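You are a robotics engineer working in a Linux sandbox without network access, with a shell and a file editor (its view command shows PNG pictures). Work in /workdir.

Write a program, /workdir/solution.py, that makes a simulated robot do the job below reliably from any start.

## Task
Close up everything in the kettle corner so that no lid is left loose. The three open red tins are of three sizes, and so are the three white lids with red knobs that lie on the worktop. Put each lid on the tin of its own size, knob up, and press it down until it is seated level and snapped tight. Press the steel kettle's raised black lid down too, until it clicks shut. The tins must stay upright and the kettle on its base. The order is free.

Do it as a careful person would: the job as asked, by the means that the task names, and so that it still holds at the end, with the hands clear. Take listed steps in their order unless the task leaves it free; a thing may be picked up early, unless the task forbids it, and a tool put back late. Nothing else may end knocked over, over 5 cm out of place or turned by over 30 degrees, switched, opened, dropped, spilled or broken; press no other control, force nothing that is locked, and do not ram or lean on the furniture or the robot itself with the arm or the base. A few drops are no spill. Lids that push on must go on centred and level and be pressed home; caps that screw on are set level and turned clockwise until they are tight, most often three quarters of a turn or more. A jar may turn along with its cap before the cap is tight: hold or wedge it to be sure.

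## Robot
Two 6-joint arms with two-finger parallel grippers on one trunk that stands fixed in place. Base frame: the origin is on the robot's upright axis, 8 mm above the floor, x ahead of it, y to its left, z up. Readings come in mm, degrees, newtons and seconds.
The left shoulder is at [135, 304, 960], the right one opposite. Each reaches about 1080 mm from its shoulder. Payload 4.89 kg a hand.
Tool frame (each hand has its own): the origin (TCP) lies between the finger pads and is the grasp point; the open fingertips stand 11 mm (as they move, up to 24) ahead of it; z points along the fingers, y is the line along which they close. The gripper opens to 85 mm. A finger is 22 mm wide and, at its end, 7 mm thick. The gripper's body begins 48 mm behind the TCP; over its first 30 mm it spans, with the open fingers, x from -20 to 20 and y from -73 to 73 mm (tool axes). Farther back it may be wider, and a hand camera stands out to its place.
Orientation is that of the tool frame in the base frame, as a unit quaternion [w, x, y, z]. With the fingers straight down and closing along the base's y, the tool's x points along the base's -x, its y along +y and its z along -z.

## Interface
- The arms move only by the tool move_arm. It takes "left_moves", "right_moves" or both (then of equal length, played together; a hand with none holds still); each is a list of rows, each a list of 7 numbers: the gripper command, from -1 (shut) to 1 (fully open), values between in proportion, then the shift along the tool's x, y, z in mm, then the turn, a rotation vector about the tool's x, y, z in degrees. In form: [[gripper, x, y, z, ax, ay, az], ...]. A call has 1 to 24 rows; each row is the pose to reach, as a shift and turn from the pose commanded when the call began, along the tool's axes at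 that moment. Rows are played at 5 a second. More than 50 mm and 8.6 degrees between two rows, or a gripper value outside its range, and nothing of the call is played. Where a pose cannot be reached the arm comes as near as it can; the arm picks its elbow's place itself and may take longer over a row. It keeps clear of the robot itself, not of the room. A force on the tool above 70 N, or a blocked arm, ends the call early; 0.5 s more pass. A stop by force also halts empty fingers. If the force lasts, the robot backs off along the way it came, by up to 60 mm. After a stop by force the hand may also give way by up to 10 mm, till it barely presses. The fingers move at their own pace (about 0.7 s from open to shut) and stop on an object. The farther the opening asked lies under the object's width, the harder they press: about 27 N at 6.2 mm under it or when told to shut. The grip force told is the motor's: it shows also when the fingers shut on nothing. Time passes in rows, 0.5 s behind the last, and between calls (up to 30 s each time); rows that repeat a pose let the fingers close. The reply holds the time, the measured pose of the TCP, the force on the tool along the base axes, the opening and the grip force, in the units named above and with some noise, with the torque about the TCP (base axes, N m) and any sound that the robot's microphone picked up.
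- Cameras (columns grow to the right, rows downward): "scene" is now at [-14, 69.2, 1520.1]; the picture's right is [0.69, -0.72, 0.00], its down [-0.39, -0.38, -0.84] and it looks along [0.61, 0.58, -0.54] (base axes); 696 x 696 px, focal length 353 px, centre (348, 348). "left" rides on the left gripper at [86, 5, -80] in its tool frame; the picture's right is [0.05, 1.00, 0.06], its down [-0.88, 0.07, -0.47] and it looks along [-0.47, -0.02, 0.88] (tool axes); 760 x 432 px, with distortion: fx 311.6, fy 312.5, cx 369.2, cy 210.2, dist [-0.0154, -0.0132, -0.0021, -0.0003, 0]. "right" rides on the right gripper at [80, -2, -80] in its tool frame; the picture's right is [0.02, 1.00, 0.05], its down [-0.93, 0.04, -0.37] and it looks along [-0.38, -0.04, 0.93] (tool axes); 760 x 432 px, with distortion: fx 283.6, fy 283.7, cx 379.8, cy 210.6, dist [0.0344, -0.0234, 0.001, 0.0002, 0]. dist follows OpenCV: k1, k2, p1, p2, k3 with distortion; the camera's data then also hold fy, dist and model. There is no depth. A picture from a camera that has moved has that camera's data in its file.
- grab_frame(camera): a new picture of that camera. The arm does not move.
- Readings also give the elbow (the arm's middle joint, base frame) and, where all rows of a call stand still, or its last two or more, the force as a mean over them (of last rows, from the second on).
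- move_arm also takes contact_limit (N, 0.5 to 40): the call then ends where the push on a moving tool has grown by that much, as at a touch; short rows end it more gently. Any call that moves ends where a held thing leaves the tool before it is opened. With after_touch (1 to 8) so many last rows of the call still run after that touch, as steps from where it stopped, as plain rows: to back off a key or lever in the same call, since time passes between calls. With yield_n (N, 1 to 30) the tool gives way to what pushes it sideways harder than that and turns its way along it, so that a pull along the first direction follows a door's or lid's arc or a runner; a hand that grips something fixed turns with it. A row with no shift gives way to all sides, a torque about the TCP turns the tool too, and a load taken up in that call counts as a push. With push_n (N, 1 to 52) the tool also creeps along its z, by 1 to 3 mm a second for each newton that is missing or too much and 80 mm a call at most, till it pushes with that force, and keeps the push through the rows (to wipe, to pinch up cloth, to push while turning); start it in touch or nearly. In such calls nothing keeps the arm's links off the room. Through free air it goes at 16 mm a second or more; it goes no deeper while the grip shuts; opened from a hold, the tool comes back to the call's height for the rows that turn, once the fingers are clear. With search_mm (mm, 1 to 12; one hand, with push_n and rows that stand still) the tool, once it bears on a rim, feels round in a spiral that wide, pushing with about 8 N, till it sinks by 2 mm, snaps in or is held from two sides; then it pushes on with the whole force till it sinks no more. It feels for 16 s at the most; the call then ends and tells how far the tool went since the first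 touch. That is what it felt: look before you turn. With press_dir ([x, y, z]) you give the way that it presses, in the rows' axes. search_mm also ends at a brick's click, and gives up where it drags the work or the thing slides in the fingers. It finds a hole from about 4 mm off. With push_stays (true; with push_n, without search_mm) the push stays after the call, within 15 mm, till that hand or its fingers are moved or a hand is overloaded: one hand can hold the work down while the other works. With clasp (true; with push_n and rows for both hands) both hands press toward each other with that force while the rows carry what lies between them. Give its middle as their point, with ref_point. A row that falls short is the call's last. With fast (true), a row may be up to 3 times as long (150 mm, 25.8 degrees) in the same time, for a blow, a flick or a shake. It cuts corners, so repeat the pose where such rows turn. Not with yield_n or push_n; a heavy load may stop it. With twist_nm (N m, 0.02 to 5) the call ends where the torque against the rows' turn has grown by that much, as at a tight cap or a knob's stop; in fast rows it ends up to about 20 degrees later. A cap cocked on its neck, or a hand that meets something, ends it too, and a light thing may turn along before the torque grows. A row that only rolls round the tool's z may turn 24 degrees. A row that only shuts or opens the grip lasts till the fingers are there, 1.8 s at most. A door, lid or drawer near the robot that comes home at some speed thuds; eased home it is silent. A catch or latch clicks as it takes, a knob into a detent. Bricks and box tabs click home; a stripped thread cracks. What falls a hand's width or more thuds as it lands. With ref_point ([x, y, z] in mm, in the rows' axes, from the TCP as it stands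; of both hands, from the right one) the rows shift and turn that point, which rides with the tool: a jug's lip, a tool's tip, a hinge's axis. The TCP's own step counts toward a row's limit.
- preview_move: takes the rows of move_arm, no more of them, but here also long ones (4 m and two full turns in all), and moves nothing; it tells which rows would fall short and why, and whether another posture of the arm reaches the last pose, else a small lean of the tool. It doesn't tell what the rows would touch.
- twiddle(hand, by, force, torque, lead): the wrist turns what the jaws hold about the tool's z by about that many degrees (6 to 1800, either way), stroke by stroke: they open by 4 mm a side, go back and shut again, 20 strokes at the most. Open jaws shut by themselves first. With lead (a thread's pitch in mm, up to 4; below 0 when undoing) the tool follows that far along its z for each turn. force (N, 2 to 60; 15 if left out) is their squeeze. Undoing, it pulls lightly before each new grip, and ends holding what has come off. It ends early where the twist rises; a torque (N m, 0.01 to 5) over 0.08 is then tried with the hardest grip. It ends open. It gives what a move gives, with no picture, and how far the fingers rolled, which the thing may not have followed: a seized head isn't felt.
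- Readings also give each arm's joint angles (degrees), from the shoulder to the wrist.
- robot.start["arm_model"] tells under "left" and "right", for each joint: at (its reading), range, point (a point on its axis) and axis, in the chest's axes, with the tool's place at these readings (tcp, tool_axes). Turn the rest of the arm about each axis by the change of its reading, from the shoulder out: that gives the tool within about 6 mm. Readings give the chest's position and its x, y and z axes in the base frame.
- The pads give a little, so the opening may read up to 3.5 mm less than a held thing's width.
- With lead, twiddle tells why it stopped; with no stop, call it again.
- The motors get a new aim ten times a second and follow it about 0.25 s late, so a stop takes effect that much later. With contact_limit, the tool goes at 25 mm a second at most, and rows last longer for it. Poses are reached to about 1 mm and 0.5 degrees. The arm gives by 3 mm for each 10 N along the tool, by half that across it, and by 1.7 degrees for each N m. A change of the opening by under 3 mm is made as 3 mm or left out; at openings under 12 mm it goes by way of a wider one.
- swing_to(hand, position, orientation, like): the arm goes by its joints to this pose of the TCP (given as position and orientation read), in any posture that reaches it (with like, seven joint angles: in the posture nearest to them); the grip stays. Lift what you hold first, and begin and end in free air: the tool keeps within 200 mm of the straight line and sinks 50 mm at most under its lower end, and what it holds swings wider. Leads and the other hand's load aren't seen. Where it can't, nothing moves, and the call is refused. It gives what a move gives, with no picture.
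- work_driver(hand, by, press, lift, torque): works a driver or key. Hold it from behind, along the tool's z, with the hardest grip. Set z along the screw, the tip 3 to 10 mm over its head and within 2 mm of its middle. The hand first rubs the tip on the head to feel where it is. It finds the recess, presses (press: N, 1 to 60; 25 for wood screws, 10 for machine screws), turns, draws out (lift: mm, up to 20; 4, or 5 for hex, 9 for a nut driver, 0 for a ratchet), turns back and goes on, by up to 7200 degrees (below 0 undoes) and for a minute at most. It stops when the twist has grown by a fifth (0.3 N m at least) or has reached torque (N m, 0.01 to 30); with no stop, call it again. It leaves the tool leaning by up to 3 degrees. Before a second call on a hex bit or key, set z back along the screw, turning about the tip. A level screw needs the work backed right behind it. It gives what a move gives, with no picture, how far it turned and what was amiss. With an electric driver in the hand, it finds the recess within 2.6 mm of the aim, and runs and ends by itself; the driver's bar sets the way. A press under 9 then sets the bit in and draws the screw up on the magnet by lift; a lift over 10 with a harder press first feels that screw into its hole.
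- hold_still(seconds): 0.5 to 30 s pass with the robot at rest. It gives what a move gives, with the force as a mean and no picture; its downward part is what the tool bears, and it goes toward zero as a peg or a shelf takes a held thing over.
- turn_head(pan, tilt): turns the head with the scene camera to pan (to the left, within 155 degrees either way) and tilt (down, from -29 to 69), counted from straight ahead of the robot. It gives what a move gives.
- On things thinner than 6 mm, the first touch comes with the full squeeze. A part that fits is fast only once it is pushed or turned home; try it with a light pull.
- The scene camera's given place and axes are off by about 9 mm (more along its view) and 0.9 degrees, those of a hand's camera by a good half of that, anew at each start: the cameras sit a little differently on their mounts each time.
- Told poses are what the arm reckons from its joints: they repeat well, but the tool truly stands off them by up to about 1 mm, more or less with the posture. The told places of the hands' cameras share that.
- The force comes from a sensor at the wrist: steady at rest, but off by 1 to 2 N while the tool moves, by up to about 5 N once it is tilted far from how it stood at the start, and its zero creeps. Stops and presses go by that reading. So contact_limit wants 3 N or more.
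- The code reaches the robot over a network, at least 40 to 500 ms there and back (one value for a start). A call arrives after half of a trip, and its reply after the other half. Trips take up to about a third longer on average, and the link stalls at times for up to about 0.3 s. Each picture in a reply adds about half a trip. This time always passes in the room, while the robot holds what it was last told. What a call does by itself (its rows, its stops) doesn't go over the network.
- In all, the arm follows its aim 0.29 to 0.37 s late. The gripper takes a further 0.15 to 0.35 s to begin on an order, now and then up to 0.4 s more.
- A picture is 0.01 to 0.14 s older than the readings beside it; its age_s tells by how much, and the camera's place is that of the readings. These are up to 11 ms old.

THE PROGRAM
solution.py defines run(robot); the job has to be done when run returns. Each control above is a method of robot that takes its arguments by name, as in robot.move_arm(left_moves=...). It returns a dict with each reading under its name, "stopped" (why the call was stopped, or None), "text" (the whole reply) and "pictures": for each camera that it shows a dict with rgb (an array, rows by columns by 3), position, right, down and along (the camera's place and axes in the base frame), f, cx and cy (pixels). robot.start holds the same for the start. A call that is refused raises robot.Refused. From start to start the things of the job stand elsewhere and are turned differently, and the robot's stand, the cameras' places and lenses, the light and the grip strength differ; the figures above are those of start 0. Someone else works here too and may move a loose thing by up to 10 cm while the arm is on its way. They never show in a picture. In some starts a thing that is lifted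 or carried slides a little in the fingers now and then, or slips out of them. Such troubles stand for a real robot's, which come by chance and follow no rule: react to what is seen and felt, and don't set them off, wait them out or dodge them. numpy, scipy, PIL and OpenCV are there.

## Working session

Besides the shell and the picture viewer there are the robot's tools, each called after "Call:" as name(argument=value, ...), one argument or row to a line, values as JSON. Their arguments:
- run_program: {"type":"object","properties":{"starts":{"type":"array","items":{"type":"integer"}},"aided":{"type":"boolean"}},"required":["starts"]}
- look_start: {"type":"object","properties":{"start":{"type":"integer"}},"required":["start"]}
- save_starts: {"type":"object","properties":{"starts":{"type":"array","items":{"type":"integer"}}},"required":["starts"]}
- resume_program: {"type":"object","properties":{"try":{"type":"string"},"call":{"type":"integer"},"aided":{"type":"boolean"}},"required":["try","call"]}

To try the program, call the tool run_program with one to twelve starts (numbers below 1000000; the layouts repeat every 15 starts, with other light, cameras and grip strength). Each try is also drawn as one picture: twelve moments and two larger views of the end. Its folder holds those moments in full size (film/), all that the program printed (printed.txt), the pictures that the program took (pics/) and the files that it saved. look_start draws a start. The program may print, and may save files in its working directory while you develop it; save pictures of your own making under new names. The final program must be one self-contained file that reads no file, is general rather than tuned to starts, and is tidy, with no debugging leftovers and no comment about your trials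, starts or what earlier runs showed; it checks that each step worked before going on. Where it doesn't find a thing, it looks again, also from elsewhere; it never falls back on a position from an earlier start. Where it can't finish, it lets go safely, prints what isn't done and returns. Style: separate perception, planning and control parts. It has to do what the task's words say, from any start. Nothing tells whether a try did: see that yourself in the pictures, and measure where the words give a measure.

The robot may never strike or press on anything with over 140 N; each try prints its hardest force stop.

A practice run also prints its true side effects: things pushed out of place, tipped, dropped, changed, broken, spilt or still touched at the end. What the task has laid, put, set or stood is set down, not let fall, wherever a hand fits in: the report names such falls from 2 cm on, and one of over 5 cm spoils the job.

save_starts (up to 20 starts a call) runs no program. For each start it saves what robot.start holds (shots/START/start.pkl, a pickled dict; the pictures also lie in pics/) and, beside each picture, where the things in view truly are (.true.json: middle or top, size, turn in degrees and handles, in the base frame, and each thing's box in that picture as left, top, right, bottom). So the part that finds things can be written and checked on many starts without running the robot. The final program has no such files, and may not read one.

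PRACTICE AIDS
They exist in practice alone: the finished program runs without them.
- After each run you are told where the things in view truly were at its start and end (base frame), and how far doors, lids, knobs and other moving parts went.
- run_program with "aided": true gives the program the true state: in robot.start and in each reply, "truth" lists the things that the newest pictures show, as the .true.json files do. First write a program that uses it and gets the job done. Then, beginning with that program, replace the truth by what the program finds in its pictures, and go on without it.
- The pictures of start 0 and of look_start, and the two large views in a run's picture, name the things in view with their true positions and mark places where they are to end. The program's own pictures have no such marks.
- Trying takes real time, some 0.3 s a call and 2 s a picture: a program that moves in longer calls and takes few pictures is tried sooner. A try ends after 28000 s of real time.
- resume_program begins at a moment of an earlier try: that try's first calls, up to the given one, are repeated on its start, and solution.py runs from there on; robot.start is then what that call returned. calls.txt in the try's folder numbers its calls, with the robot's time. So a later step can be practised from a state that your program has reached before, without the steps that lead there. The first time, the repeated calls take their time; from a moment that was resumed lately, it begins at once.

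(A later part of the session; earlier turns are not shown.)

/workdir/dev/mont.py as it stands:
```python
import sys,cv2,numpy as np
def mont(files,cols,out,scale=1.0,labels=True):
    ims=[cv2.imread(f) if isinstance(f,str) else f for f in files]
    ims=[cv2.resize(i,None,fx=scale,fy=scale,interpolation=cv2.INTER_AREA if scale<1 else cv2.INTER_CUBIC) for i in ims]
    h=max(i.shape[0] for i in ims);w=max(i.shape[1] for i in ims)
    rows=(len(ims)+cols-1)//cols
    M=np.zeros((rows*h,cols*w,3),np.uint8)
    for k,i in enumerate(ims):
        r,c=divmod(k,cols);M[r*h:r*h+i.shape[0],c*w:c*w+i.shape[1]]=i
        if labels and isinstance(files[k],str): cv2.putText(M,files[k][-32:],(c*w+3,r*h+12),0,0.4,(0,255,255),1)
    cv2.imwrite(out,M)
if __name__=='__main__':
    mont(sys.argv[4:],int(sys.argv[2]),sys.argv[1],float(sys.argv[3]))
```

View /workdir/dev/a.png

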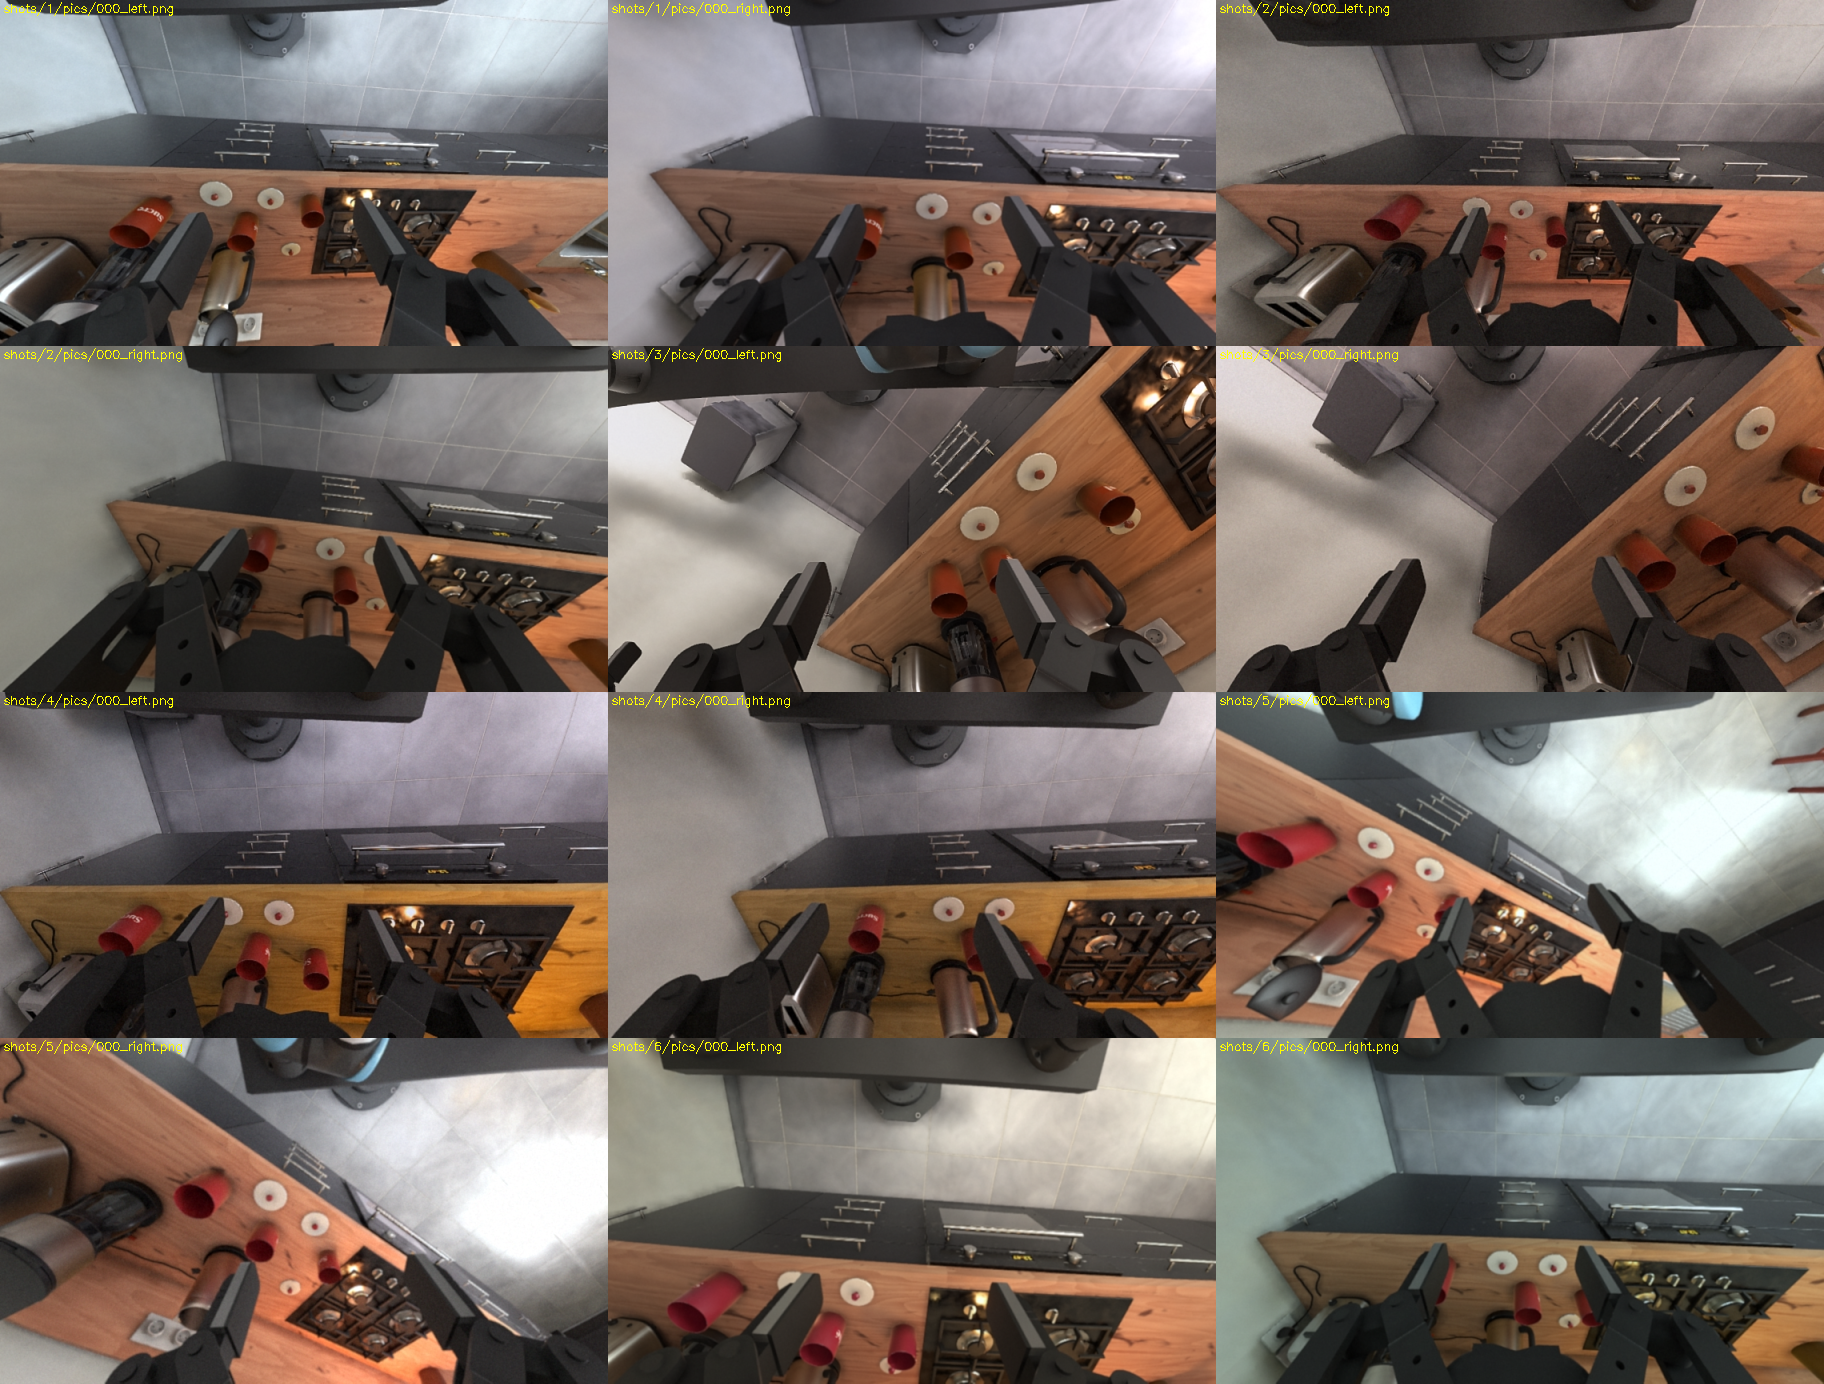

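```bash
cd /workdir; cat > dev/base.py <<'E'
import numpy as np, cv2, pickle
from scipy.spatial.transform import Rotation as Rot
UP=np.array([0.,0.,1.])
def unit(v):
    v=np.asarray(v,float); return v/np.linalg.norm(v)
def quat_R(q): return Rot.from_quat([q[1],q[2],q[3],q[0]]).as_matrix()
def tool_R(az,tilt):
    """camera on top; fingers lean by tilt from straight down toward azimuth az"""
    a,t=np.radians([az,tilt]); h=np.array([np.cos(a),np.sin(a),0])
    z=h*np.sin(t)-UP*np.cos(t); x=h*np.cos(t)+UP*np.sin(t)
    return np.column_stack([x,np.cross(z,x),z])
class Kin:
    def __init__(s,start,side):
        m=start['arm_model'][side]; idx=[0,1,3,4,5,6]
        c=np.array(start['chest position'])
        s.at=np.array(m['at'])[idx]; s.rng=np.array(m['range'])[idx]
        s.pt=np.array(m['point'])[idx]+c; s.ax=np.array([unit(a) for a in np.array(m['axis'])[idx]])
        s.tcp=np.array(m['tcp'])+c; s.R=Rot.from_matrix(np.array(m['tool_axes']).T).as_matrix()
    def fk(s,q):
        Rs=Rot.from_rotvec(s.ax*np.radians(q-s.at)[:,None]).as_matrix()
        R=np.eye(3);t=np.zeros(3);P=[];A=[]
        for i in range(6):
            P.append(R@s.pt[i]+t);A.append(R@s.ax[i])
            t=t+R@(s.pt[i]-Rs[i]@s.pt[i]);R=R@Rs[i]
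        return R@s.tcp+t,R@s.R,np.array(P),np.array(A)
    def ik(s,p,R,q):
        q=np.array(q,float)
        for it in range(60):
            p0,R0,P,A=s.fk(q)
            e=np.r_[p-p0,300*Rot.from_matrix(R@R0.T).as_rotvec()]
            if np.linalg.norm(e)<0.1: return q
            J=np.vstack([np.cross(A,p0-P).T,300*A.T])
            d=np.linalg.solve(J.T@J+25*np.eye(6),J.T@e)
            q=q+np.degrees(d*min(1,0.4/np.abs(d).max()))
        return None
class Arm:
    def __init__(s,robot,side):
        s.r=robot;s.side=side;s.last=robot.start;s.grip=1.0;s.sync()
    def sync(s): s.p,s.R=s.pose()
    def pose(s): return np.array(s.last[s.side+'_position']),quat_R(s.last[s.side+'_orientation'])
    def q(s): return np.array(s.last[s.side+'_joint angles'])[[0,1,3,4,5,6]]
    def play(s,poses,**kw):
        for i in range(0,len(poses),24):
            ch=poses[i:i+24]
            rows=[[float(s.grip)]+list(map(float,s.R.T@(p-s.p)))+list(map(float,Rot.from_matrix(s.R.T@R).as_rotvec(degrees=True))) for p,R in ch]
            s.last=s.r.move_arm(**{s.side+'_moves':rows},**kw)
            s.p,s.R=ch[-1]
            if s.last['stopped'] or 'push_n' in kw:
                s.sync();break
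        return s.last
    def go(s,p,R=None,step=40,**kw):
        p=np.array(p,float);R=s.R if R is None else R
        rv=Rot.from_matrix(s.R.T@R).as_rotvec()
        n=int(max(1,np.ceil(np.linalg.norm(p-s.p)/step),np.ceil(np.degrees(np.linalg.norm(rv))/7)))
        return s.play([(s.p+(p-s.p)*k/n,s.R@Rot.from_rotvec(rv*k/n).as_matrix()) for k in range(1,n+1)],**kw)
    def setgrip(s,mm,n=1):
        s.grip=float(np.clip(mm/42.5-1,-1,1)); return s.play([(s.p,s.R)]*n)
    def show(s,tag=''):
        l=s.last;k=s.side
        print(tag,'t',l['time'],'p',l[k+'_position'],'F',l[k+'_ft_force'],'M',l[k+'_moment'],'op',l[k+'_opening'],l[k+'_grasp_force'],'q',l[k+'_joint angles'],'stop',l['stopped'],[x for x in l['text'].split('\n') if not x.startswith(('left_','right_','chest','head','time'))])
def truth(rep): return {t['name']:t for t in rep.get('truth',[])}
E
cat > dev/e1.py <<'E'
def run(robot):
    print(robot.start.get('truth'))
    a=Arm(robot,'left')
    r=a.go([450,300,1300]); print(r['text']); print(r.keys(), r['pictures'].keys())
    a.go([480,280,1280],tool_R(90,0)); a.show()
    a.go([550,200,1250],tool_R(10,10)); a.show()
    r=robot.grab_frame(camera='left'); print(r['text'],r.keys()); print(r['truth'])
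    a.go([700,100,1200],tool_R(0,25)); a.show()
    r=robot.grab_frame(camera='left'); print(r['truth'])
    robot.grab_frame(camera='scene')
    a.go([850,80,1100],tool_R(0,25)); a.show()
    r=robot.grab_frame(camera='left'); print(r['truth'])
    a.go([680,0,1100],tool_R(-10,25)); a.show()
    r=robot.grab_frame(camera='left'); 
    T=truth(r); c=np.array(T['tea tin lid']['handles'][0])
    a.go(c+[0,0,50],tool_R(-10,20)); a.show()
    r=robot.grab_frame(camera='left'); 
    robot.grab_frame(camera='scene')
    print(robot.preview_move(left_moves=[[1,500,0,0,0,0,0]]))
    a.go(c+[0,0,250])
E
cat dev/base.py dev/e1.py > solution.py
python3 - <<'E'
import sys; sys.path.insert(0,'dev')
from base import *
np.set_printoptions(precision=1,suppress=True)
s=pickle.load(open('shots/1/start.pkl','rb'))
k=Kin(s,'left'); q=k.at
for p,R in [([450,300,1300],tool_R(180,0)),([480,280,1280],tool_R(90,0)),([550,200,1250],tool_R(10,10)),([700,100,1200],tool_R(0,25)),([850,80,1100],tool_R(0,25)),([680,0,1100],tool_R(-10,25))]:
    q=k.ik(np.array(p,float),R,q); print(q)
for i in range(20):
    s=pickle.load(open(f'shots/{i}/start.pkl','rb'))
    o=''
    for h in ['left','right']:
        R=quat_R(s[h+'_orientation']);c=s['pictures'][h]
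        o+=f"{R.T@(c['position']-s[h+'_position'])} tilt {np.degrees(np.arcsin(-(R.T@c['along'])[0])):.0f} f {c['f']} {c['rgb'].shape[:2]} {c['dist'][0]:.3f} {c.get('model')} | "
    print(i,o,s['pictures']['scene']['f'],'dist' in s['pictures']['scene'])
E
```

```text
[-2.1 -9.6 75.1 65.4 90.  -2.1]
[  0.8  -6.   75.2  69.2  90.  -89.2]
[  11.4    0.5   76.7   86.5   93.6 -158.9]
[  18.4   17.5   70.5  111.9   97.7 -163.2]
[  16.2   39.8   51.4  115.3   96.8 -165.2]
[  26.    23.1   77.6  124.8   96.7 -165.4]
0 [ 86.6   5.1 -80.4] tilt 28 f 311.6 (432, 760) -0.015 radial | [ 78.8  -1.8 -79.4] tilt 22 f 283.6 (432, 760) 0.034 radial |  352.8 False
1 [ 76.2   5.8 -75.7] tilt 29 f 218.2 (432, 760) 0.012 radial | [ 78.9   0.8 -78.2] tilt 30 f 239.1 (432, 760) 0.032 radial |  336.0 False
2 [ 80.5  -3.5 -74.4] tilt 29 f 197.0 (432, 760) 0.037 radial | [ 73.4   5.6 -74.6] tilt 30 f 212.9 (432, 760) 0.007 radial |  274.0 False
3 [ 78.6   2.5 -75. ] tilt 29 f 294.9 (432, 760) -0.015 radial | [ 79.9  -2.8 -80.1] tilt 29 f 282.1 (432, 760) -0.023 radial |  335.4 False
4 [ 80.7   0.5 -78.3] tilt 23 f 245.8 (432, 760) 0.031 radial | [ 77.6   5.4 -76.6] tilt 24 f 228.8 (432, 760) 0.024 radial |  293.4 False
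5 [ 86.1  -1.6 -80.9] tilt 29 f 211.3 (432, 760) -0.028 radial | [ 78.3  -6.1 -74.5] tilt 27 f 236.2 (432, 760) 0.037 radial |  340.2 False
6 [ 78.6  -0.9 -75.1] tilt 21 f 267.1 (432, 760) -0.027 radial | [ 81.6  -1.8 -79.1] tilt 27 f 238.1 (432, 760) 0.020 radial |  355.3 False
7 [ 76.2  -4.9 -75. ] tilt 27 f 251.7 (432, 760) -0.032 radial | [ 84.3  -3.4 -77.4] tilt 23 f 251.7 (432, 760) 0.007 radial |  297.4 False
8 [ 80.    5.7 -75.2] tilt 25 f 237.5 (432, 760) 0.045 radial | [ 76.9  -5.3 -75.5] tilt 21 f 235.5 (432, 760) 0.009 radial |  266.4 False
9 [ 84.1  -1.1 -76. ] tilt 23 f 227.3 (432, 760) -0.027 radial | [ 82.8   3.8 -80.5] tilt 26 f 231.5 (432, 760) 0.034 radial |  318.6 False
10 [ 77.8   3.3 -79.4] tilt 20 f 259.0 (432, 760) 0.038 radial | [ 78.9  -2.7 -74.1] tilt 26 f 209.8 (432, 760) 0.040 radial |  276.1 False
11 [ 85.    6.4 -77. ] tilt 27 f 316.0 (432, 760) -0.015 radial | [ 79.8  -5.3 -75. ] tilt 30 f 199.1 (432, 760) 0.026 radial |  305.6 False
12 [ 80.1  -1.1 -80. ] tilt 21 f 220.2 (432, 760) -0.000 radial | [ 81.9  -3.6 -79.5] tilt 23 f 259.6 (432, 760) 0.014 radial |  351.9 False
13 [ 77.5   0.9 -80.9] tilt 23 f 244.0 (432, 760) 0.025 radial | [ 80.2   1.4 -80.3] tilt 22 f 209.5 (432, 760) 0.023 radial |  314.6 False
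14 [ 79.6  -3.4 -73.7] tilt 27 f 241.0 (432, 760) 0.036 radial | [ 79.3   0.8 -78.7] tilt 24 f 253.2 (432, 760) 0.042 radial |  356.3 False
15 [ 77.1   2.2 -75.9] tilt 30 f 303.5 (432, 760) 0.033 radial | [ 78.6  -4.  -74.3] tilt 30 f 285.4 (432, 760) 0.012 radial |  314.0 False
16 [ 85.4  -4.5 -78. ] tilt 28 f 256.1 (432, 760) 0.006 radial | [ 75.5   2.7 -78.5] tilt 24 f 271.8 (432, 760) -0.033 radial |  272.1 False
17 [ 84.4   3.7 -78.8] tilt 25 f 239.5 (432, 760) -0.018 radial | [ 80.4   6.  -77.9] tilt 21 f 312.8 (432, 760) 0.004 radial |  326.6 False
18 [ 85.6   2.2 -78.4] tilt 25 f 222.3 (432, 760) 0.013 radial | [ 80.3   4.  -80.2] tilt 29 f 238.2 (432, 760) -0.026 radial |  284.0 False
19 [ 77.2  -3.2 -74.5] tilt 29 f 254.6 (432, 760) -0.035 radial | [ 81.8  -1.9 -78.4] tilt 23 f 238.6 (432, 760) 0.019 radial |  281.5 False
```

Call:
run_program(
  starts=[1],
  aided=true,
)

```text
start 1: the program ran to its end; ended at 20 s after 16 calls; force stops 0; side effects: none; picture: runs/002_start1/film.png
truly, at the start (base frame, mm): tea tin middle [803.0, -118.0, 969.0], turned 173.0 degrees; salt tin middle [742.0, 126.0, 961.0], turned 86.0 degrees; sugar tin middle [707.0, -405.0, 976.0], turned -137.0 degrees; kettle lid middle [971.0, -167.0, 1197.0], turned to 82.0 degrees (shut 0.0, open 82.0)
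truly, at the end (base frame, mm): tea tin middle [803.0, -118.0, 969.0], turned 173.0 degrees; salt tin middle [742.0, 126.0, 961.0], turned 86.0 degrees; sugar tin middle [707.0, -405.0, 976.0], turned -137.0 degrees; kettle lid middle [971.0, -167.0, 1197.0], turned to 82.0 degrees (shut 0.0, open 82.0); tea tin lid middle [708.0, -15.0, 930.0], turned 158.0 degrees; sugar tin lid middle [666.0, -195.0, 930.0], turned 176.0 degrees; steel kettle middle [982.0, -186.0, 1038.0], turned 121.0 degrees; salt tin lid middle [998.0, 36.0, 930.0], turned 145.0 degrees; front right hob knob middle [752.0, 297.0, 933.0], turned to 0.0 degrees (shut 0.0, open 180.0); top cutlery unit drawer middle [817.0, -139.0, 785.0], slid to 0.0 (shut 0.0, open 475.0); kettle base middle [998.0, -212.0, 928.0], turned 121.0 degrees
truly, parts that move: kettle lid turns from 0 (shut) to 82 (open) degrees: 82 at the start, 82 to 82 on the way, 82 at the end; front right hob knob turns from 0 (shut) to 180 (open) degrees: 0 at the start, 0 to 0 on the way, 0 at the end; back right hob knob turns from 0 (shut) to 180 (open) degrees: 0 at the start, 0 to 0 on the way, 0 at the end; oven temperature dial turns from 0 (shut) to 260 (open) degrees: 0 at the start, 0 to 0 on the way, 0 at the end; top cutlery unit drawer slides from 0 (shut) to 475 (open) mm: 0 at the start, 0 to 0 on the way, 0 at the end; front left hob knob turns from 0 (shut) to 180 (open) degrees: 0 at the start, 0 to 0 on the way, 0 at the end; second cutlery unit drawer slides from 0 (shut) to 475 (open) mm: 0 at the start, 0 to 0 on the way, 0 at the end
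0.0, 105.0], 'yaw': 173.0, 'tilt': 0, 'foot_top_z': [916.0, 1021.0]}, {'name': 'salt tin', 'centre': [742.0, 126.0, 961.0], 'size': [80.0, 80.0, 90.0], 'yaw': 86.0, 'tilt': 0, 'foot_top_z': [916.0, 1006.0]}, {'name': 'sugar tin', 'centre': [707.0, -405.0, 976.0], 'size': [100.0, 100.0, 120.0], 'yaw': -137.0, 'tilt': 0, 'foot_top_z': [916.0, 1036.0]}, {'name': 'kettle lid', 'centre': [971.0, -167.0, 1197.0], 'handles': [[960.0, -149.0, 1216.0]], 'moves': 'turns', 'axis': [-0.86, -0.52, 0.0], 'pivot': [967.0, -160.0, 1141.0], 'now': 82.0, 'shut_open': [0.0, 82.0]}, {'name': 'tea tin lid', 'centre': [708.0, -15.0, 930.0], 'size': [94.0, 94.0, 28.0], 'yaw': 158.0, 'tilt': 0, 'foot_top_z': [916.0, 944.0], 'handles': [[708.0, -15.0, 937.0]]}, {'name': 'sugar tin lid', 'centre': [666.0, -195.0, 930.0], 'size': [104.0, 104.0, 28.0], 'yaw': 176.0, 'tilt': 0, 'foot_top_z': [916.0, 944.0], 'handles': [[666.0, -195.0, 937.0]]}, {'name': 'top cutlery unit drawer', 'centre': [817.0, -139.0, 785.0], 'handles': [[574.0, -110.0, 803.0]], 'moves': 'slides', 'axis': [-0.99, 0.12, 0.0], 'now': 0.0, 'shut_open': [0.0, 475.0]}, {'name': 'salt tin lid', 'centre': [998.0, 36.0, 930.0], 'size': [84.0, 84.0, 28.0], 'yaw': 145.0, 'tilt': 0, 'foot_top_z': [916.0, 944.0], 'handles': [[998.0, 36.0, 937.0]]}, {'name': 'front right hob knob', 'centre': [752.0, 297.0, 933.0], 'handles': [[752.0, 297.0, 941.0]], 'moves': 'turns', 'axis': [0.0, 0.0, -1.0], 'pivot': [752.0, 297.0, 923.0], 'now': 0.0, 'shut_open': [0.0, 180.0]}, {'name': 'steel kettle', 'centre': [982.0, -186.0, 1038.0], 'size': [208.0, 148.0, 212.0], 'yaw': 121.0, 'tilt': 0, 'foot_top_z': [932.0, 1144.0], 'handles': [[937.0, -111.0, 1051.0]]}, {'name': 'kettle base', 'centre': [998.0, -212.0, 928.0], 'size': [172.0, 172.0, 23.0], 'yaw': 121.0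, 'tilt': 0, 'foot_top_z': [916.0, 939.0]}, {'name': 'oven temperature dial', 'centre': [630.0, 316.0, 813.0], 'handles': [[628.0, 316.0, 813.0]], 'moves': 'turns', 'axis': [0.99, -0.12, 0.0], 'pivot': [641.0, 315.0, 813.0], 'now': 0.0, 'shut_open': [0.0, 260.0]}, {'name': 'second cutlery unit drawer', 'centre': [817.0, -139.0, 642.0], 'handles': [[574.0, -110.0, 659.0]], 'moves': 'slides', 'axis': [-0.99, 0.12, 0.0], 'now': 0.0, 'shut_open': [0.0, 475.0]}, {'name': 'back right hob knob', 'centre': [761.0, 376.0, 933.0], 'handles': [[761.0, 376.0, 941.0]], 'moves': 'turns', 'axis': [0.0, 0.0, -1.0], 'pivot': [761.0, 376.0, 923.0], 'now': 0.0, 'shut_open': [0.0, 180.0]}], 'pictures': {}}
```

```bash
cd /workdir/runs/002_start1; ls . pics; cut -c1-400 printed.txt; cat calls.txt | cut -c1-200; cd ../..; python3 dev/mont.py dev/a.png 2 1.0 runs/002_start1/pics/*left.png
```

```text
.:
calls.txt
film
film.png
pics
printed.txt
solution.py

pics:
000_left.json
000_left.png
000_right.json
000_right.png
000_scene.json
000_scene.png
005_left.json
005_left.png
008_left.json
008_left.png
009_scene.json
009_scene.png
011_left.json
011_left.png
013_left.json
013_left.png
016_left.json
016_left.png
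017_scene.json
017_scene.png
[{'name': 'tea tin', 'centre': [803.0, -118.0, 969.0], 'size': [90.0, 90.0, 105.0], 'yaw': 173.0, 'tilt': 0, 'foot_top_z': [916.0, 1021.0]}, {'name': 'salt tin', 'centre': [742.0, 126.0, 961.0], 'size': [80.0, 80.0, 90.0], 'yaw': 86.0, 'tilt': 0, 'foot_top_z': [916.0, 1006.0]}, {'name': 'sugar tin', 'centre': [707.0, -405.0, 976.0], 'size': [100.0, 100.0, 120.0], 'yaw': -137.0, 'tilt': 0, 'foot_to
time: 2.3
left_position: [450.1, 300.3, 1300.0]
left_orientation: [-0.001, 0.0, 1.0, 0.0]
left_ft_force: [0.7, -0.2, -0.1]
left_moment: [0.03, 0.07, -0.02]
left_opening: 85.2
left_grasp_force: 0.1
left_joint angles: [-2.1, -9.5, 0.0, 75.0, 65.3, 90.0, -2.1]
left_elbow: [-10.1, 411.1, 1378.9]
right_position: [341.3, -184.5, 1326.4]
right_orientation: [0.0, 0.0, 1.0, 0.0]
right_ft_force: [-0.3, -0.2, 0.0]
right_moment: [0.03, -0.04, 0.0]
right_opening: 85.2
right_grasp_force: 0.0
right_joint angles: [18.5, -13.5, 0.0, 73.6, 60.2, 90.0, 18.5]
right_elbow: [-35.9, -445.0, 1373.0]
left joints allow a turn about the tool's z of: [170.0, -170.0]
chest position: [0.1, 0.1, 960.1]
chest axes: [[1.0, 0.0001, 0.0], [-0.0001, 1.0, -0.0001], [0.0, 0.0001, 1.0]]
head pan, tilt: [-8.4, 22.7]
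dict_keys(['stopped', 'text', 'time', 'left_position', 'left_orientation', 'left_ft_force', 'left_moment', 'left_opening', 'left_grasp_force', 'left_joint angles', 'left_elbow', 'right_position', 'right_orientation', 'right_ft_force', 'right_moment', 'right_opening', 'right_grasp_force', 'right_joint angles', 'right_elbow', "left joints allow a turn about the tool's z of", 'chest position', 'chest
 t 5.7 p [480.1, 280.0, 1280.5] F [-0.2, -0.2, 0.5] M [0.01, -0.01, -0.01] op 85.2 0.1 q [1.0, -5.8, 0.0, 74.9, 68.9, 90.3, -89.0] stop None ["left joints allow a turn about the tool's z of: [80.0, -260.0]"]
 t 8.9 p [549.5, 199.7, 1249.7] F [1.1, -0.1, 0.8] M [0.0, 0.16, 0.02] op 85.2 0.0 q [11.6, 0.4, 0.0, 76.8, 86.6, 93.9, -158.8] stop None ["left joints allow a turn about the tool's z of: [10.0, -330.0]"]
taken dict_keys(['stopped', 'text', 'taken', 'truth', 'pictures'])
[{'name': 'tea tin', 'centre': [803.0, -118.0, 969.0], 'size': [90.0, 90.0, 105.0], 'yaw': 173.0, 'tilt': 0, 'foot_top_z': [916.0, 1021.0]}, {'name': 'salt tin', 'centre': [742.0, 126.0, 961.0], 'size': [80.0, 80.0, 90.0], 'yaw': 86.0, 'tilt': 0, 'foot_top_z': [916.0, 1006.0]}, {'name': 'sugar tin', 'centre': [707.0, -405.0, 976.0], 'size': [100.0, 100.0, 120.0], 'yaw': -137.0, 'tilt': 0, 'foot_to
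 t 11.1 p [700.0, 99.5, 1200.0] F [0.7, -0.1, -0.1] M [0.02, 0.04, -0.01] op 85.2 0.0 q [18.4, 17.6, 0.0, 70.3, 111.7, 97.5, -163.4] stop None ["left joints allow a turn about the tool's z of: [10.0, -330.0]"]
[{'name': 'tea tin', 'centre': [803.0, -118.0, 969.0], 'size': [90.0, 90.0, 105.0], 'yaw': 173.0, 'tilt': 0, 'foot_top_z': [916.0, 1021.0]}, {'name': 'salt tin', 'centre': [742.0, 126.0, 961.0], 'size': [80.0, 80.0, 90.0], 'yaw': 86.0, 'tilt': 0, 'foot_top_z': [916.0, 1006.0]}, {'name': 'sugar tin', 'centre': [707.0, -405.0, 976.0], 'size': [100.0, 100.0, 120.0], 'yaw': -137.0, 'tilt': 0, 'foot_to
 t 13.3 p [849.9, 79.2, 1100.6] F [0.6, -0.4, 0.3] M [0.05, 0.08, -0.01] op 85.2 0.0 q [16.3, 39.9, 0.0, 51.1, 115.0, 96.8, -165.2] stop None ["left joints allow a turn about the tool's z of: [10.0, -340.0]"]
[{'name': 'tea tin', 'centre': [803.0, -118.0, 969.0], 'size': [90.0, 90.0, 105.0], 'yaw': 173.0, 'tilt': 0, 'foot_top_z': [916.0, 1021.0]}, {'name': 'salt tin', 'centre': [742.0, 126.0, 961.0], 'size': [80.0, 80.0, 90.0], 'yaw': 86.0, 'tilt': 0, 'foot_top_z': [916.0, 1006.0]}, {'name': 'sugar tin', 'centre': [707.0, -405.0, 976.0], 'size': [100.0, 100.0, 120.0], 'yaw': -137.0, 'tilt': 0, 'foot_to
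 t 15.4 p [679.8, 0.2, 1100.3] F [1.1, -0.2, 0.1] M [0.05, 0.13, -0.02] op 85.2 0.2 q [26.0, 23.0, 0.0, 77.9, 125.4, 96.8, -165.5] stop None ["left joints allow a turn about the tool's z of: [10.0, -340.0]"]
 t 17.0 p [707.8, -15.4, 987.2] F [0.7, -0.3, 0.1] M [0.05, 0.08, 0.0] op 85.2 0.1 q [25.7, 32.9, 0.0, 77.4, 129.6, 95.3, -165.2] stop None ["left joints allow a turn about the tool's z of: [10.0, -340.0]"]
{'stopped': None, 'text': 'left hand would fall short: row 1 (row 1: joint 3 at its end (1 is at the shoulder); short by 308.0 mm and 0.0 degrees; no clear posture reaches the last pose from here)', 'left hand would fall short': 'row 1 (row 1: joint 3 at its end (1 is at the shoulder); short by 308.0 mm and 0.0 degrees; no clear posture reaches the last pose from here)', 'truth': [{'name': 'tea ti
1 2.3 s move_arm
2 5.7 s move_arm
3 8.9 s move_arm
4 9.0 s grab_frame
5 11.1 s move_arm
6 11.2 s grab_frame
7 11.4 s grab_frame
8 13.3 s move_arm
9 13.5 s grab_frame
10 15.4 s move_arm
11 15.5 s grab_frame
12 17.0 s move_arm
13 17.2 s grab_frame
14 17.4 s grab_frame
15 17.6 s preview_move
16 19.5 s move_arm
```

View /workdir/dev/a.png

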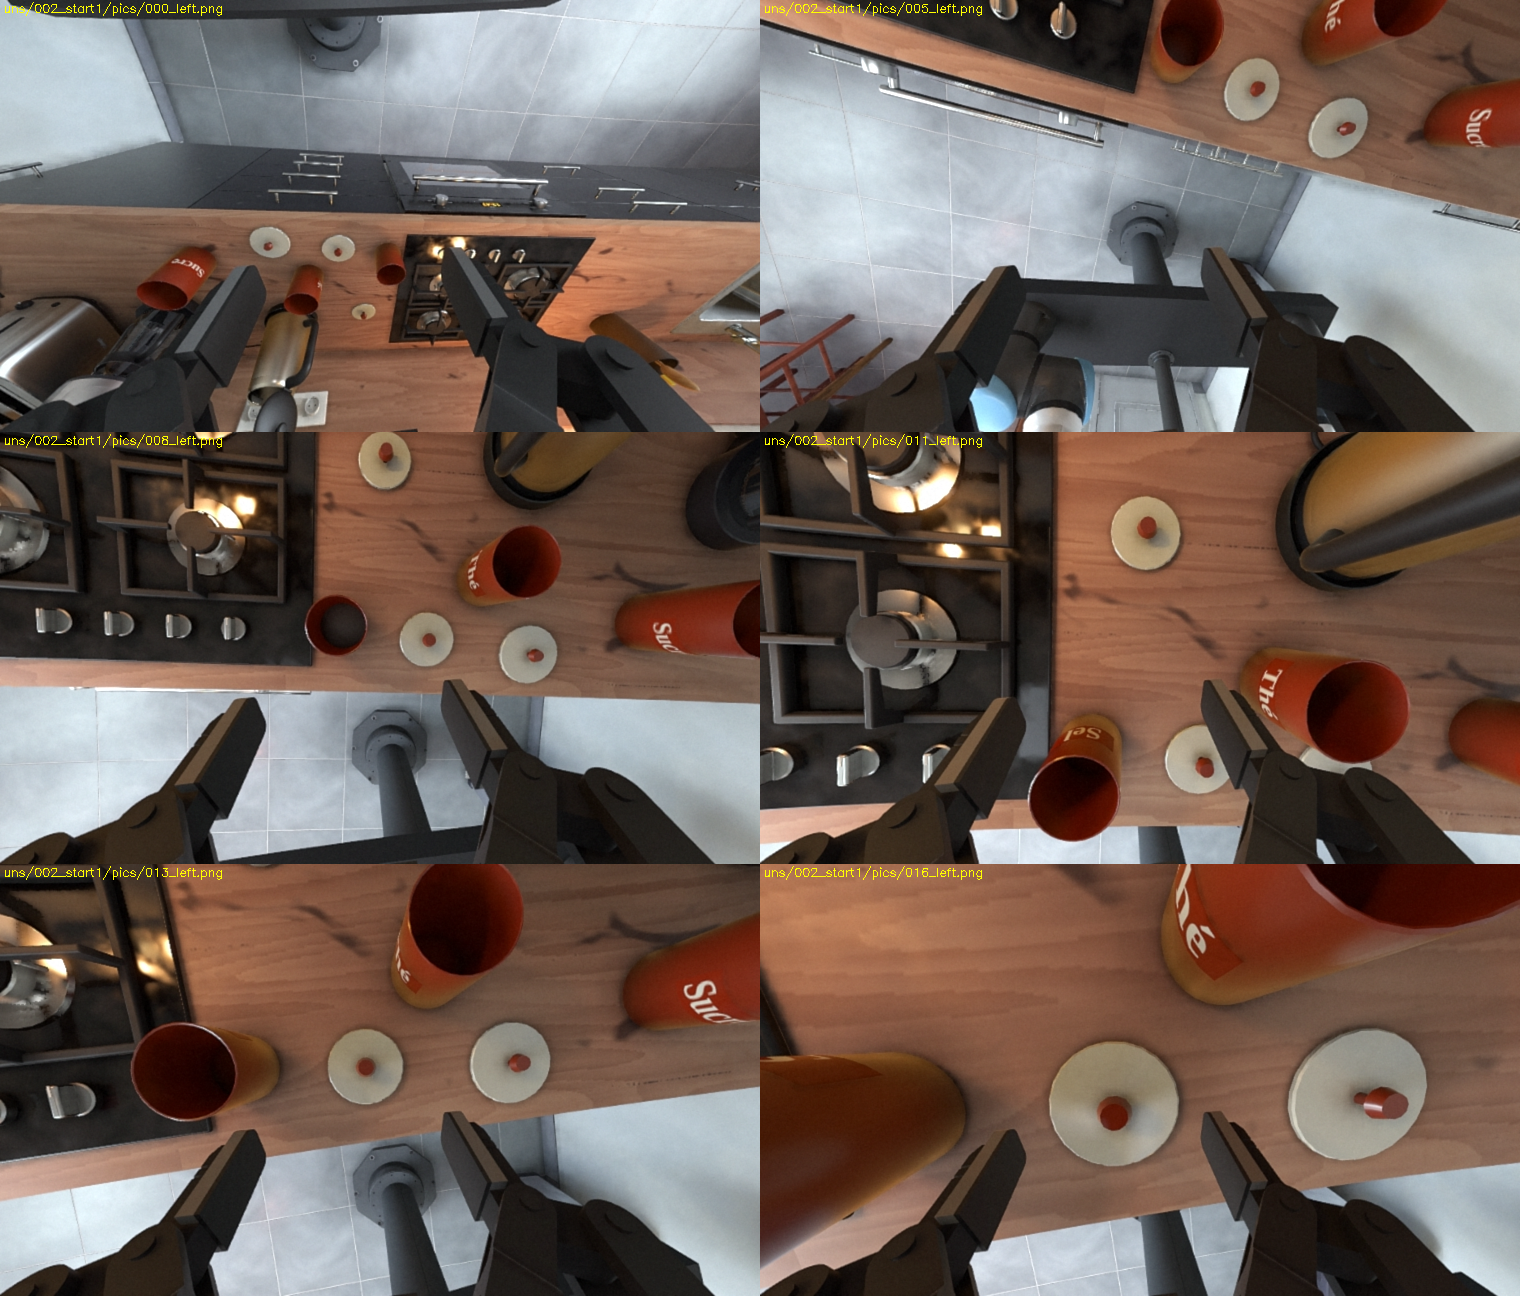

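```bash
cd /workdir; python3 - <<'E'
import cv2
i=cv2.imread('runs/002_start1/pics/016_left.png')
cv2.imwrite('dev/a.png',cv2.resize(i[0:320,270:760],None,fx=3,fy=3,interpolation=cv2.INTER_CUBIC))
E
cat runs/002_start1/pics/016_left.json
cat > dev/e2.py <<'E'
def run(robot):
    a=Arm(robot,'left'); b=Arm(robot,'right')
    a.go([480,280,1280],tool_R(90,0))
    a.go([550,200,1250],tool_R(10,10))
    b.go([450,-380,1280],tool_R(-90,0))
    b.go([560,-380,1250],tool_R(-10,20))
    b.go([700,-300,1250],tool_R(25,70)); b.show()
    robot.grab_frame(camera='right')
    b.go([820,-270,1270],tool_R(35,60)); b.show()
    robot.grab_frame(camera='right')
    b.go([930,-230,1290],tool_R(35,50)); b.show()
    robot.grab_frame(camera='right')
    b.go([500,-300,1200],tool_R(50,60)); b.show()
    b.go([520,-130,900],tool_R(50,90)); b.show()
    robot.grab_frame(camera='right')
    c=np.array([708,-15,937.])
    a.go(c+[0,0,200],tool_R(-10,25)); a.show()
    a.setgrip(45)
    a.go(c+[0,0,60]); a.show()
    a.go(c+[0,0,2]-a.R[:,2]*12,contact_limit=5); a.show('down')
    robot.grab_frame(camera='right');robot.grab_frame(camera='left')
    a.setgrip(0); a.show('grip')
    robot.grab_frame(camera='right');r=robot.grab_frame(camera='left'); print(truth(r).get('tea tin lid'))
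    a.go(a.p+[0,0,90]); a.show('up')
    robot.grab_frame(camera='right');r=robot.grab_frame(camera='left'); print(truth(r).get('tea tin lid'))
    a.go(a.p+[-120,-30,0]); a.show('up')
    robot.grab_frame(camera='right')
    a.go(a.p+[0,0,40]); a.show('up')
    robot.grab_frame(camera='right');r=robot.grab_frame(camera='left');
    L=np.array(truth(r)['tea tin lid']['centre']); off=a.p-L
    t=np.array([803,-118,1021+14.])
    b.go([520,-230,980],tool_R(40,90)); b.show()
    a.go(t+off+[0,0,20]); a.show('over')
    robot.grab_frame(camera='right');r=robot.grab_frame(camera='left'); print(truth(r).get('tea tin lid'))
    a.go(t+off+[0,0,-15],contact_limit=5,step=2); a.show('touch')
    robot.grab_frame(camera='right');r=robot.grab_frame(camera='left'); print(truth(r).get('tea tin lid'))
    for f in [10,20,30,45]:
        r=a.play([(a.p,a.R)]*8,push_n=f,press_dir=list(map(float,a.R.T@-UP))); a.show('push%d'%f); print(truth(r).get('tea tin lid'))
    robot.grab_frame(camera='right');r=robot.grab_frame(camera='left')
    a.setgrip(45); a.show('open')
    a.go(a.p+[0,0,60]); a.show('up')
    robot.grab_frame(camera='right');r=robot.grab_frame(camera='left'); print(truth(r).get('tea tin lid'))
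E
cat dev/base.py dev/e2.py > solution.py
python3 - <<'E'
import sys; sys.path.insert(0,'dev')
from base import *
np.set_printoptions(precision=1,suppress=True)
s=pickle.load(open('shots/1/start.pkl','rb'))
k=Kin(s,'right'); q=k.at
for p,R in [([450,-380,1280],tool_R(-90,0)),([560,-380,1250],tool_R(-10,20)),([700,-300,1250],tool_R(25,70)),([820,-270,1270],tool_R(35,60)),([930,-230,1290],tool_R(35,50)),([500,-300,1200],tool_R(50,60)),([520,-130,900],tool_R(50,90)),([520,-230,980],tool_R(40,90))]:
    q=k.ik(np.array(p,float),R,q); print(q,k.fk(q)[2][2:].ravel())
E
```

```text
{"position": [751.7, -28.9, 1084.1], "right": [-0.2522, -0.9662, 0.0535], "down": [-0.9536, 0.2575, 0.1562], "along": [-0.1647, -0.0116, -0.9863], "f": 218.2, "cx": 377.0, "cy": 210.8, "fy": 218.4, "dist": [0.0118, 0.0047, -0.001, -0.0002, 0], "model": "radial", "age_s": 0.027}[ -14.1  -12.9   80.8   67.9   90.  -104.1] [ -30.1 -390.  1374.4  322.1 -478.8 1522.   353.1 -355.7 1522.   450.
 -380.1 1422. ]
[ -11.1  -10.9   91.2  100.3   89.6 -181. ] [ -17.3 -397.6 1377.4  361.9 -472.1 1443.3  386.4 -347.5 1443.3  512.2
 -371.6 1383.5]
[ -14.8    0.7  110.6  176.    53.  -195.9] [  67.  -414.5 1385.   420.1 -507.9 1242.5  452.5 -385.2 1242.5  579.1
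 -356.4 1298.6]
[ -10.3   16.6   81.2  148.5   52.  -206.8] [ 181.2 -434.7 1367.2  563.4 -503.9 1313.8  585.9 -379.  1313.8  719.3
 -340.5 1341. ]
[  -4.    36.4   42.4  121.7   61.2 -207.5] [ 312.4 -430.7 1302.   696.1 -457.8 1377.7  705.  -331.2 1377.7  840.9
 -292.4 1381.3]
[ -33.4  -29.9  123.9  105.3   30.7 -256.9] [-113.  -297.6 1328.4  213.6 -512.7 1301.4  283.4 -406.7 1301.4  421.
 -394.2 1271. ]
[  -5.6   57.8  132.   279.9   34.4 -180. ] [ 418.8 -448.3 1186.4  352.  -441.8  800.1  364.4 -315.4  800.1  428.7
 -238.8  900.1]
[ -21.8   43.4  143.9  277.3   28.2 -180. ] [ 333.7 -521.9 1269.   287.4 -503.5  880.1  334.6 -385.6  880.1  411.2
 -321.3  980.1]
```

View /workdir/dev/a.png

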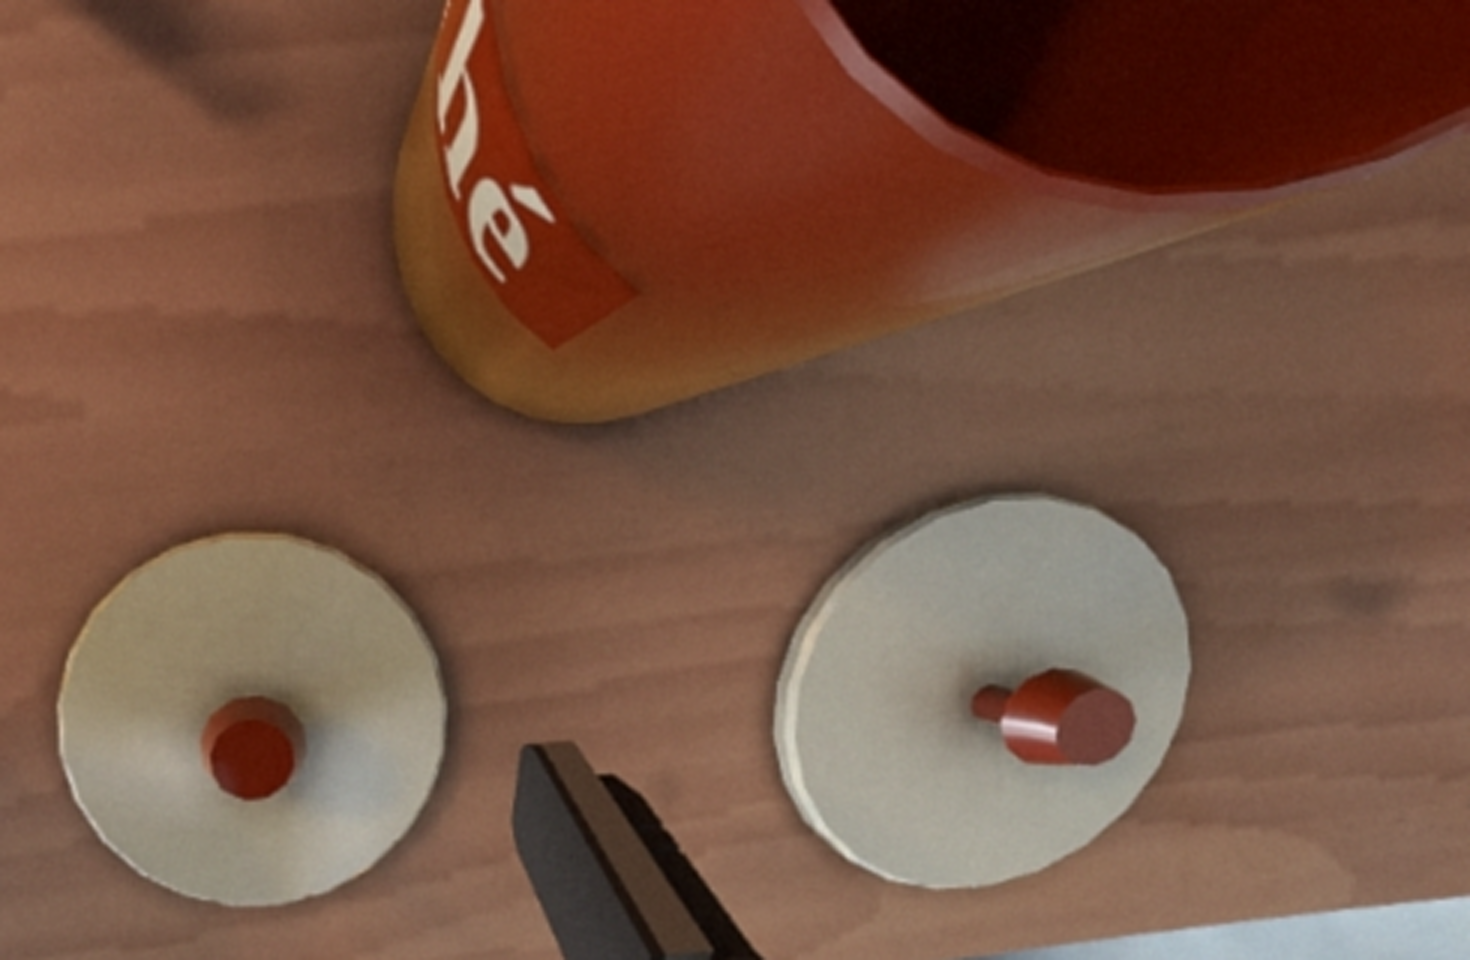

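```bash
cd /workdir; python3 - <<'E'
s=open('dev/e2.py').read()
i=s.index("    b.go([450,-380");j=s.index("    c=np.array")
s=s[:i]+'''    b.go([450,-380,1280],tool_R(90,0))
    b.go([560,-380,1250],tool_R(20,20))
    b.go([700,-300,1250],tool_R(25,70)); b.show()
    robot.grab_frame(camera='right')
    b.go([820,-270,1270],tool_R(35,60)); b.show()
    robot.grab_frame(camera='right')
    b.go([930,-230,1300],tool_R(35,50)); b.show()
    robot.grab_frame(camera='right')
    b.go([560,-380,1250],tool_R(20,20))
    b.go([450,-380,1280],tool_R(90,0))
    b.go([450,-380,1250],tool_R(180,0))
    b.go([560,-200,1100],tool_R(220,-45)); b.show()
    b.go([610,-130,965],tool_R(225,-55)); b.show()
    robot.grab_frame(camera='right')
'''+s[j:]
s=s.replace("b.go([520,-230,980],tool_R(40,90))","b.go([720,-230,1050],tool_R(225,-55))")
s=s.replace("""    a.go(a.p+[-120,-30,0]); a.show('up')
    robot.grab_frame(camera='right')
""","")
open('dev/e2.py','w').write(s)
import sys; sys.path.insert(0,'dev')
from base import *
np.set_printoptions(precision=1,suppress=True)
s=pickle.load(open('shots/1/start.pkl','rb'))
k=Kin(s,'right'); q=k.at
for p,R in [([450,-380,1280],tool_R(90,0)),([560,-380,1250],tool_R(20,20)),([700,-300,1250],tool_R(25,70)),([820,-270,1270],tool_R(35,60)),([930,-230,1300],tool_R(35,50)),([450,-380,1280],tool_R(90,0)),([450,-380,1280],tool_R(180,0)),([560,-200,1100],tool_R(220,-45)),([610,-130,965],tool_R(225,-55)),([720,-230,1050],tool_R(225,-55))]:
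    q=k.ik(np.array(p,float),R,q); print(q,k.fk(q)[2][3:].ravel())
E
sed -i "s/'chest','head','time'/'chest','head','time','left joints','right joints'/" dev/base.py
cat dev/base.py dev/e2.py > solution.py
```

```text
[-14.1 -12.9  80.8  67.9  90.   75.9] [ 322.1 -478.7 1522.   353.1 -355.6 1522.   450.  -379.9 1422. ]
[-16.9 -11.   90.3  95.6  78.1 144.8] [ 353.5 -501.9 1449.5  390.4 -380.4 1449.5  514.4 -396.6 1383.5]
[-14.8   0.7 110.6 176.   53.  164.1] [ 420.  -507.9 1242.5  452.5 -385.2 1242.5  579.1 -356.4 1298.6]
[-10.3  16.6  81.2 148.5  52.  153.2] [ 563.4 -503.9 1313.8  585.9 -379.  1313.8  719.3 -340.5 1341. ]
[ -4.   36.9  40.2 119.9  61.2 152.5] [ 696.1 -457.8 1387.7  705.  -331.2 1387.7  840.9 -292.4 1391.3]
[-14.1 -12.9  80.8  67.9  90.   75.9] [ 322.1 -478.7 1522.1  353.  -355.6 1522.1  450.  -379.9 1422. ]
[-14.1 -12.9  80.8  67.9  90.  -14.1] [ 322.  -478.7 1522.   353.  -355.6 1522.   449.9 -380.  1422. ]
[ -3.8 -10.2 125.3 150.8  60.7 -34.1] [ 339.7 -431.4 1212.6  348.  -304.7 1212.5  483.1 -264.6 1200.3]
[  2.2  18.7 128.9 194.   56.2 -28. ] [ 405.7 -399.8 1031.5  400.8 -272.9 1031.5  527.7 -212.3 1046.4]
[ -9.4  16.4 111.9 168.   48.2 -38.7] [ 483.2 -483.  1124.9  504.  -357.7 1124.9  637.7 -312.3 1131.4]
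```

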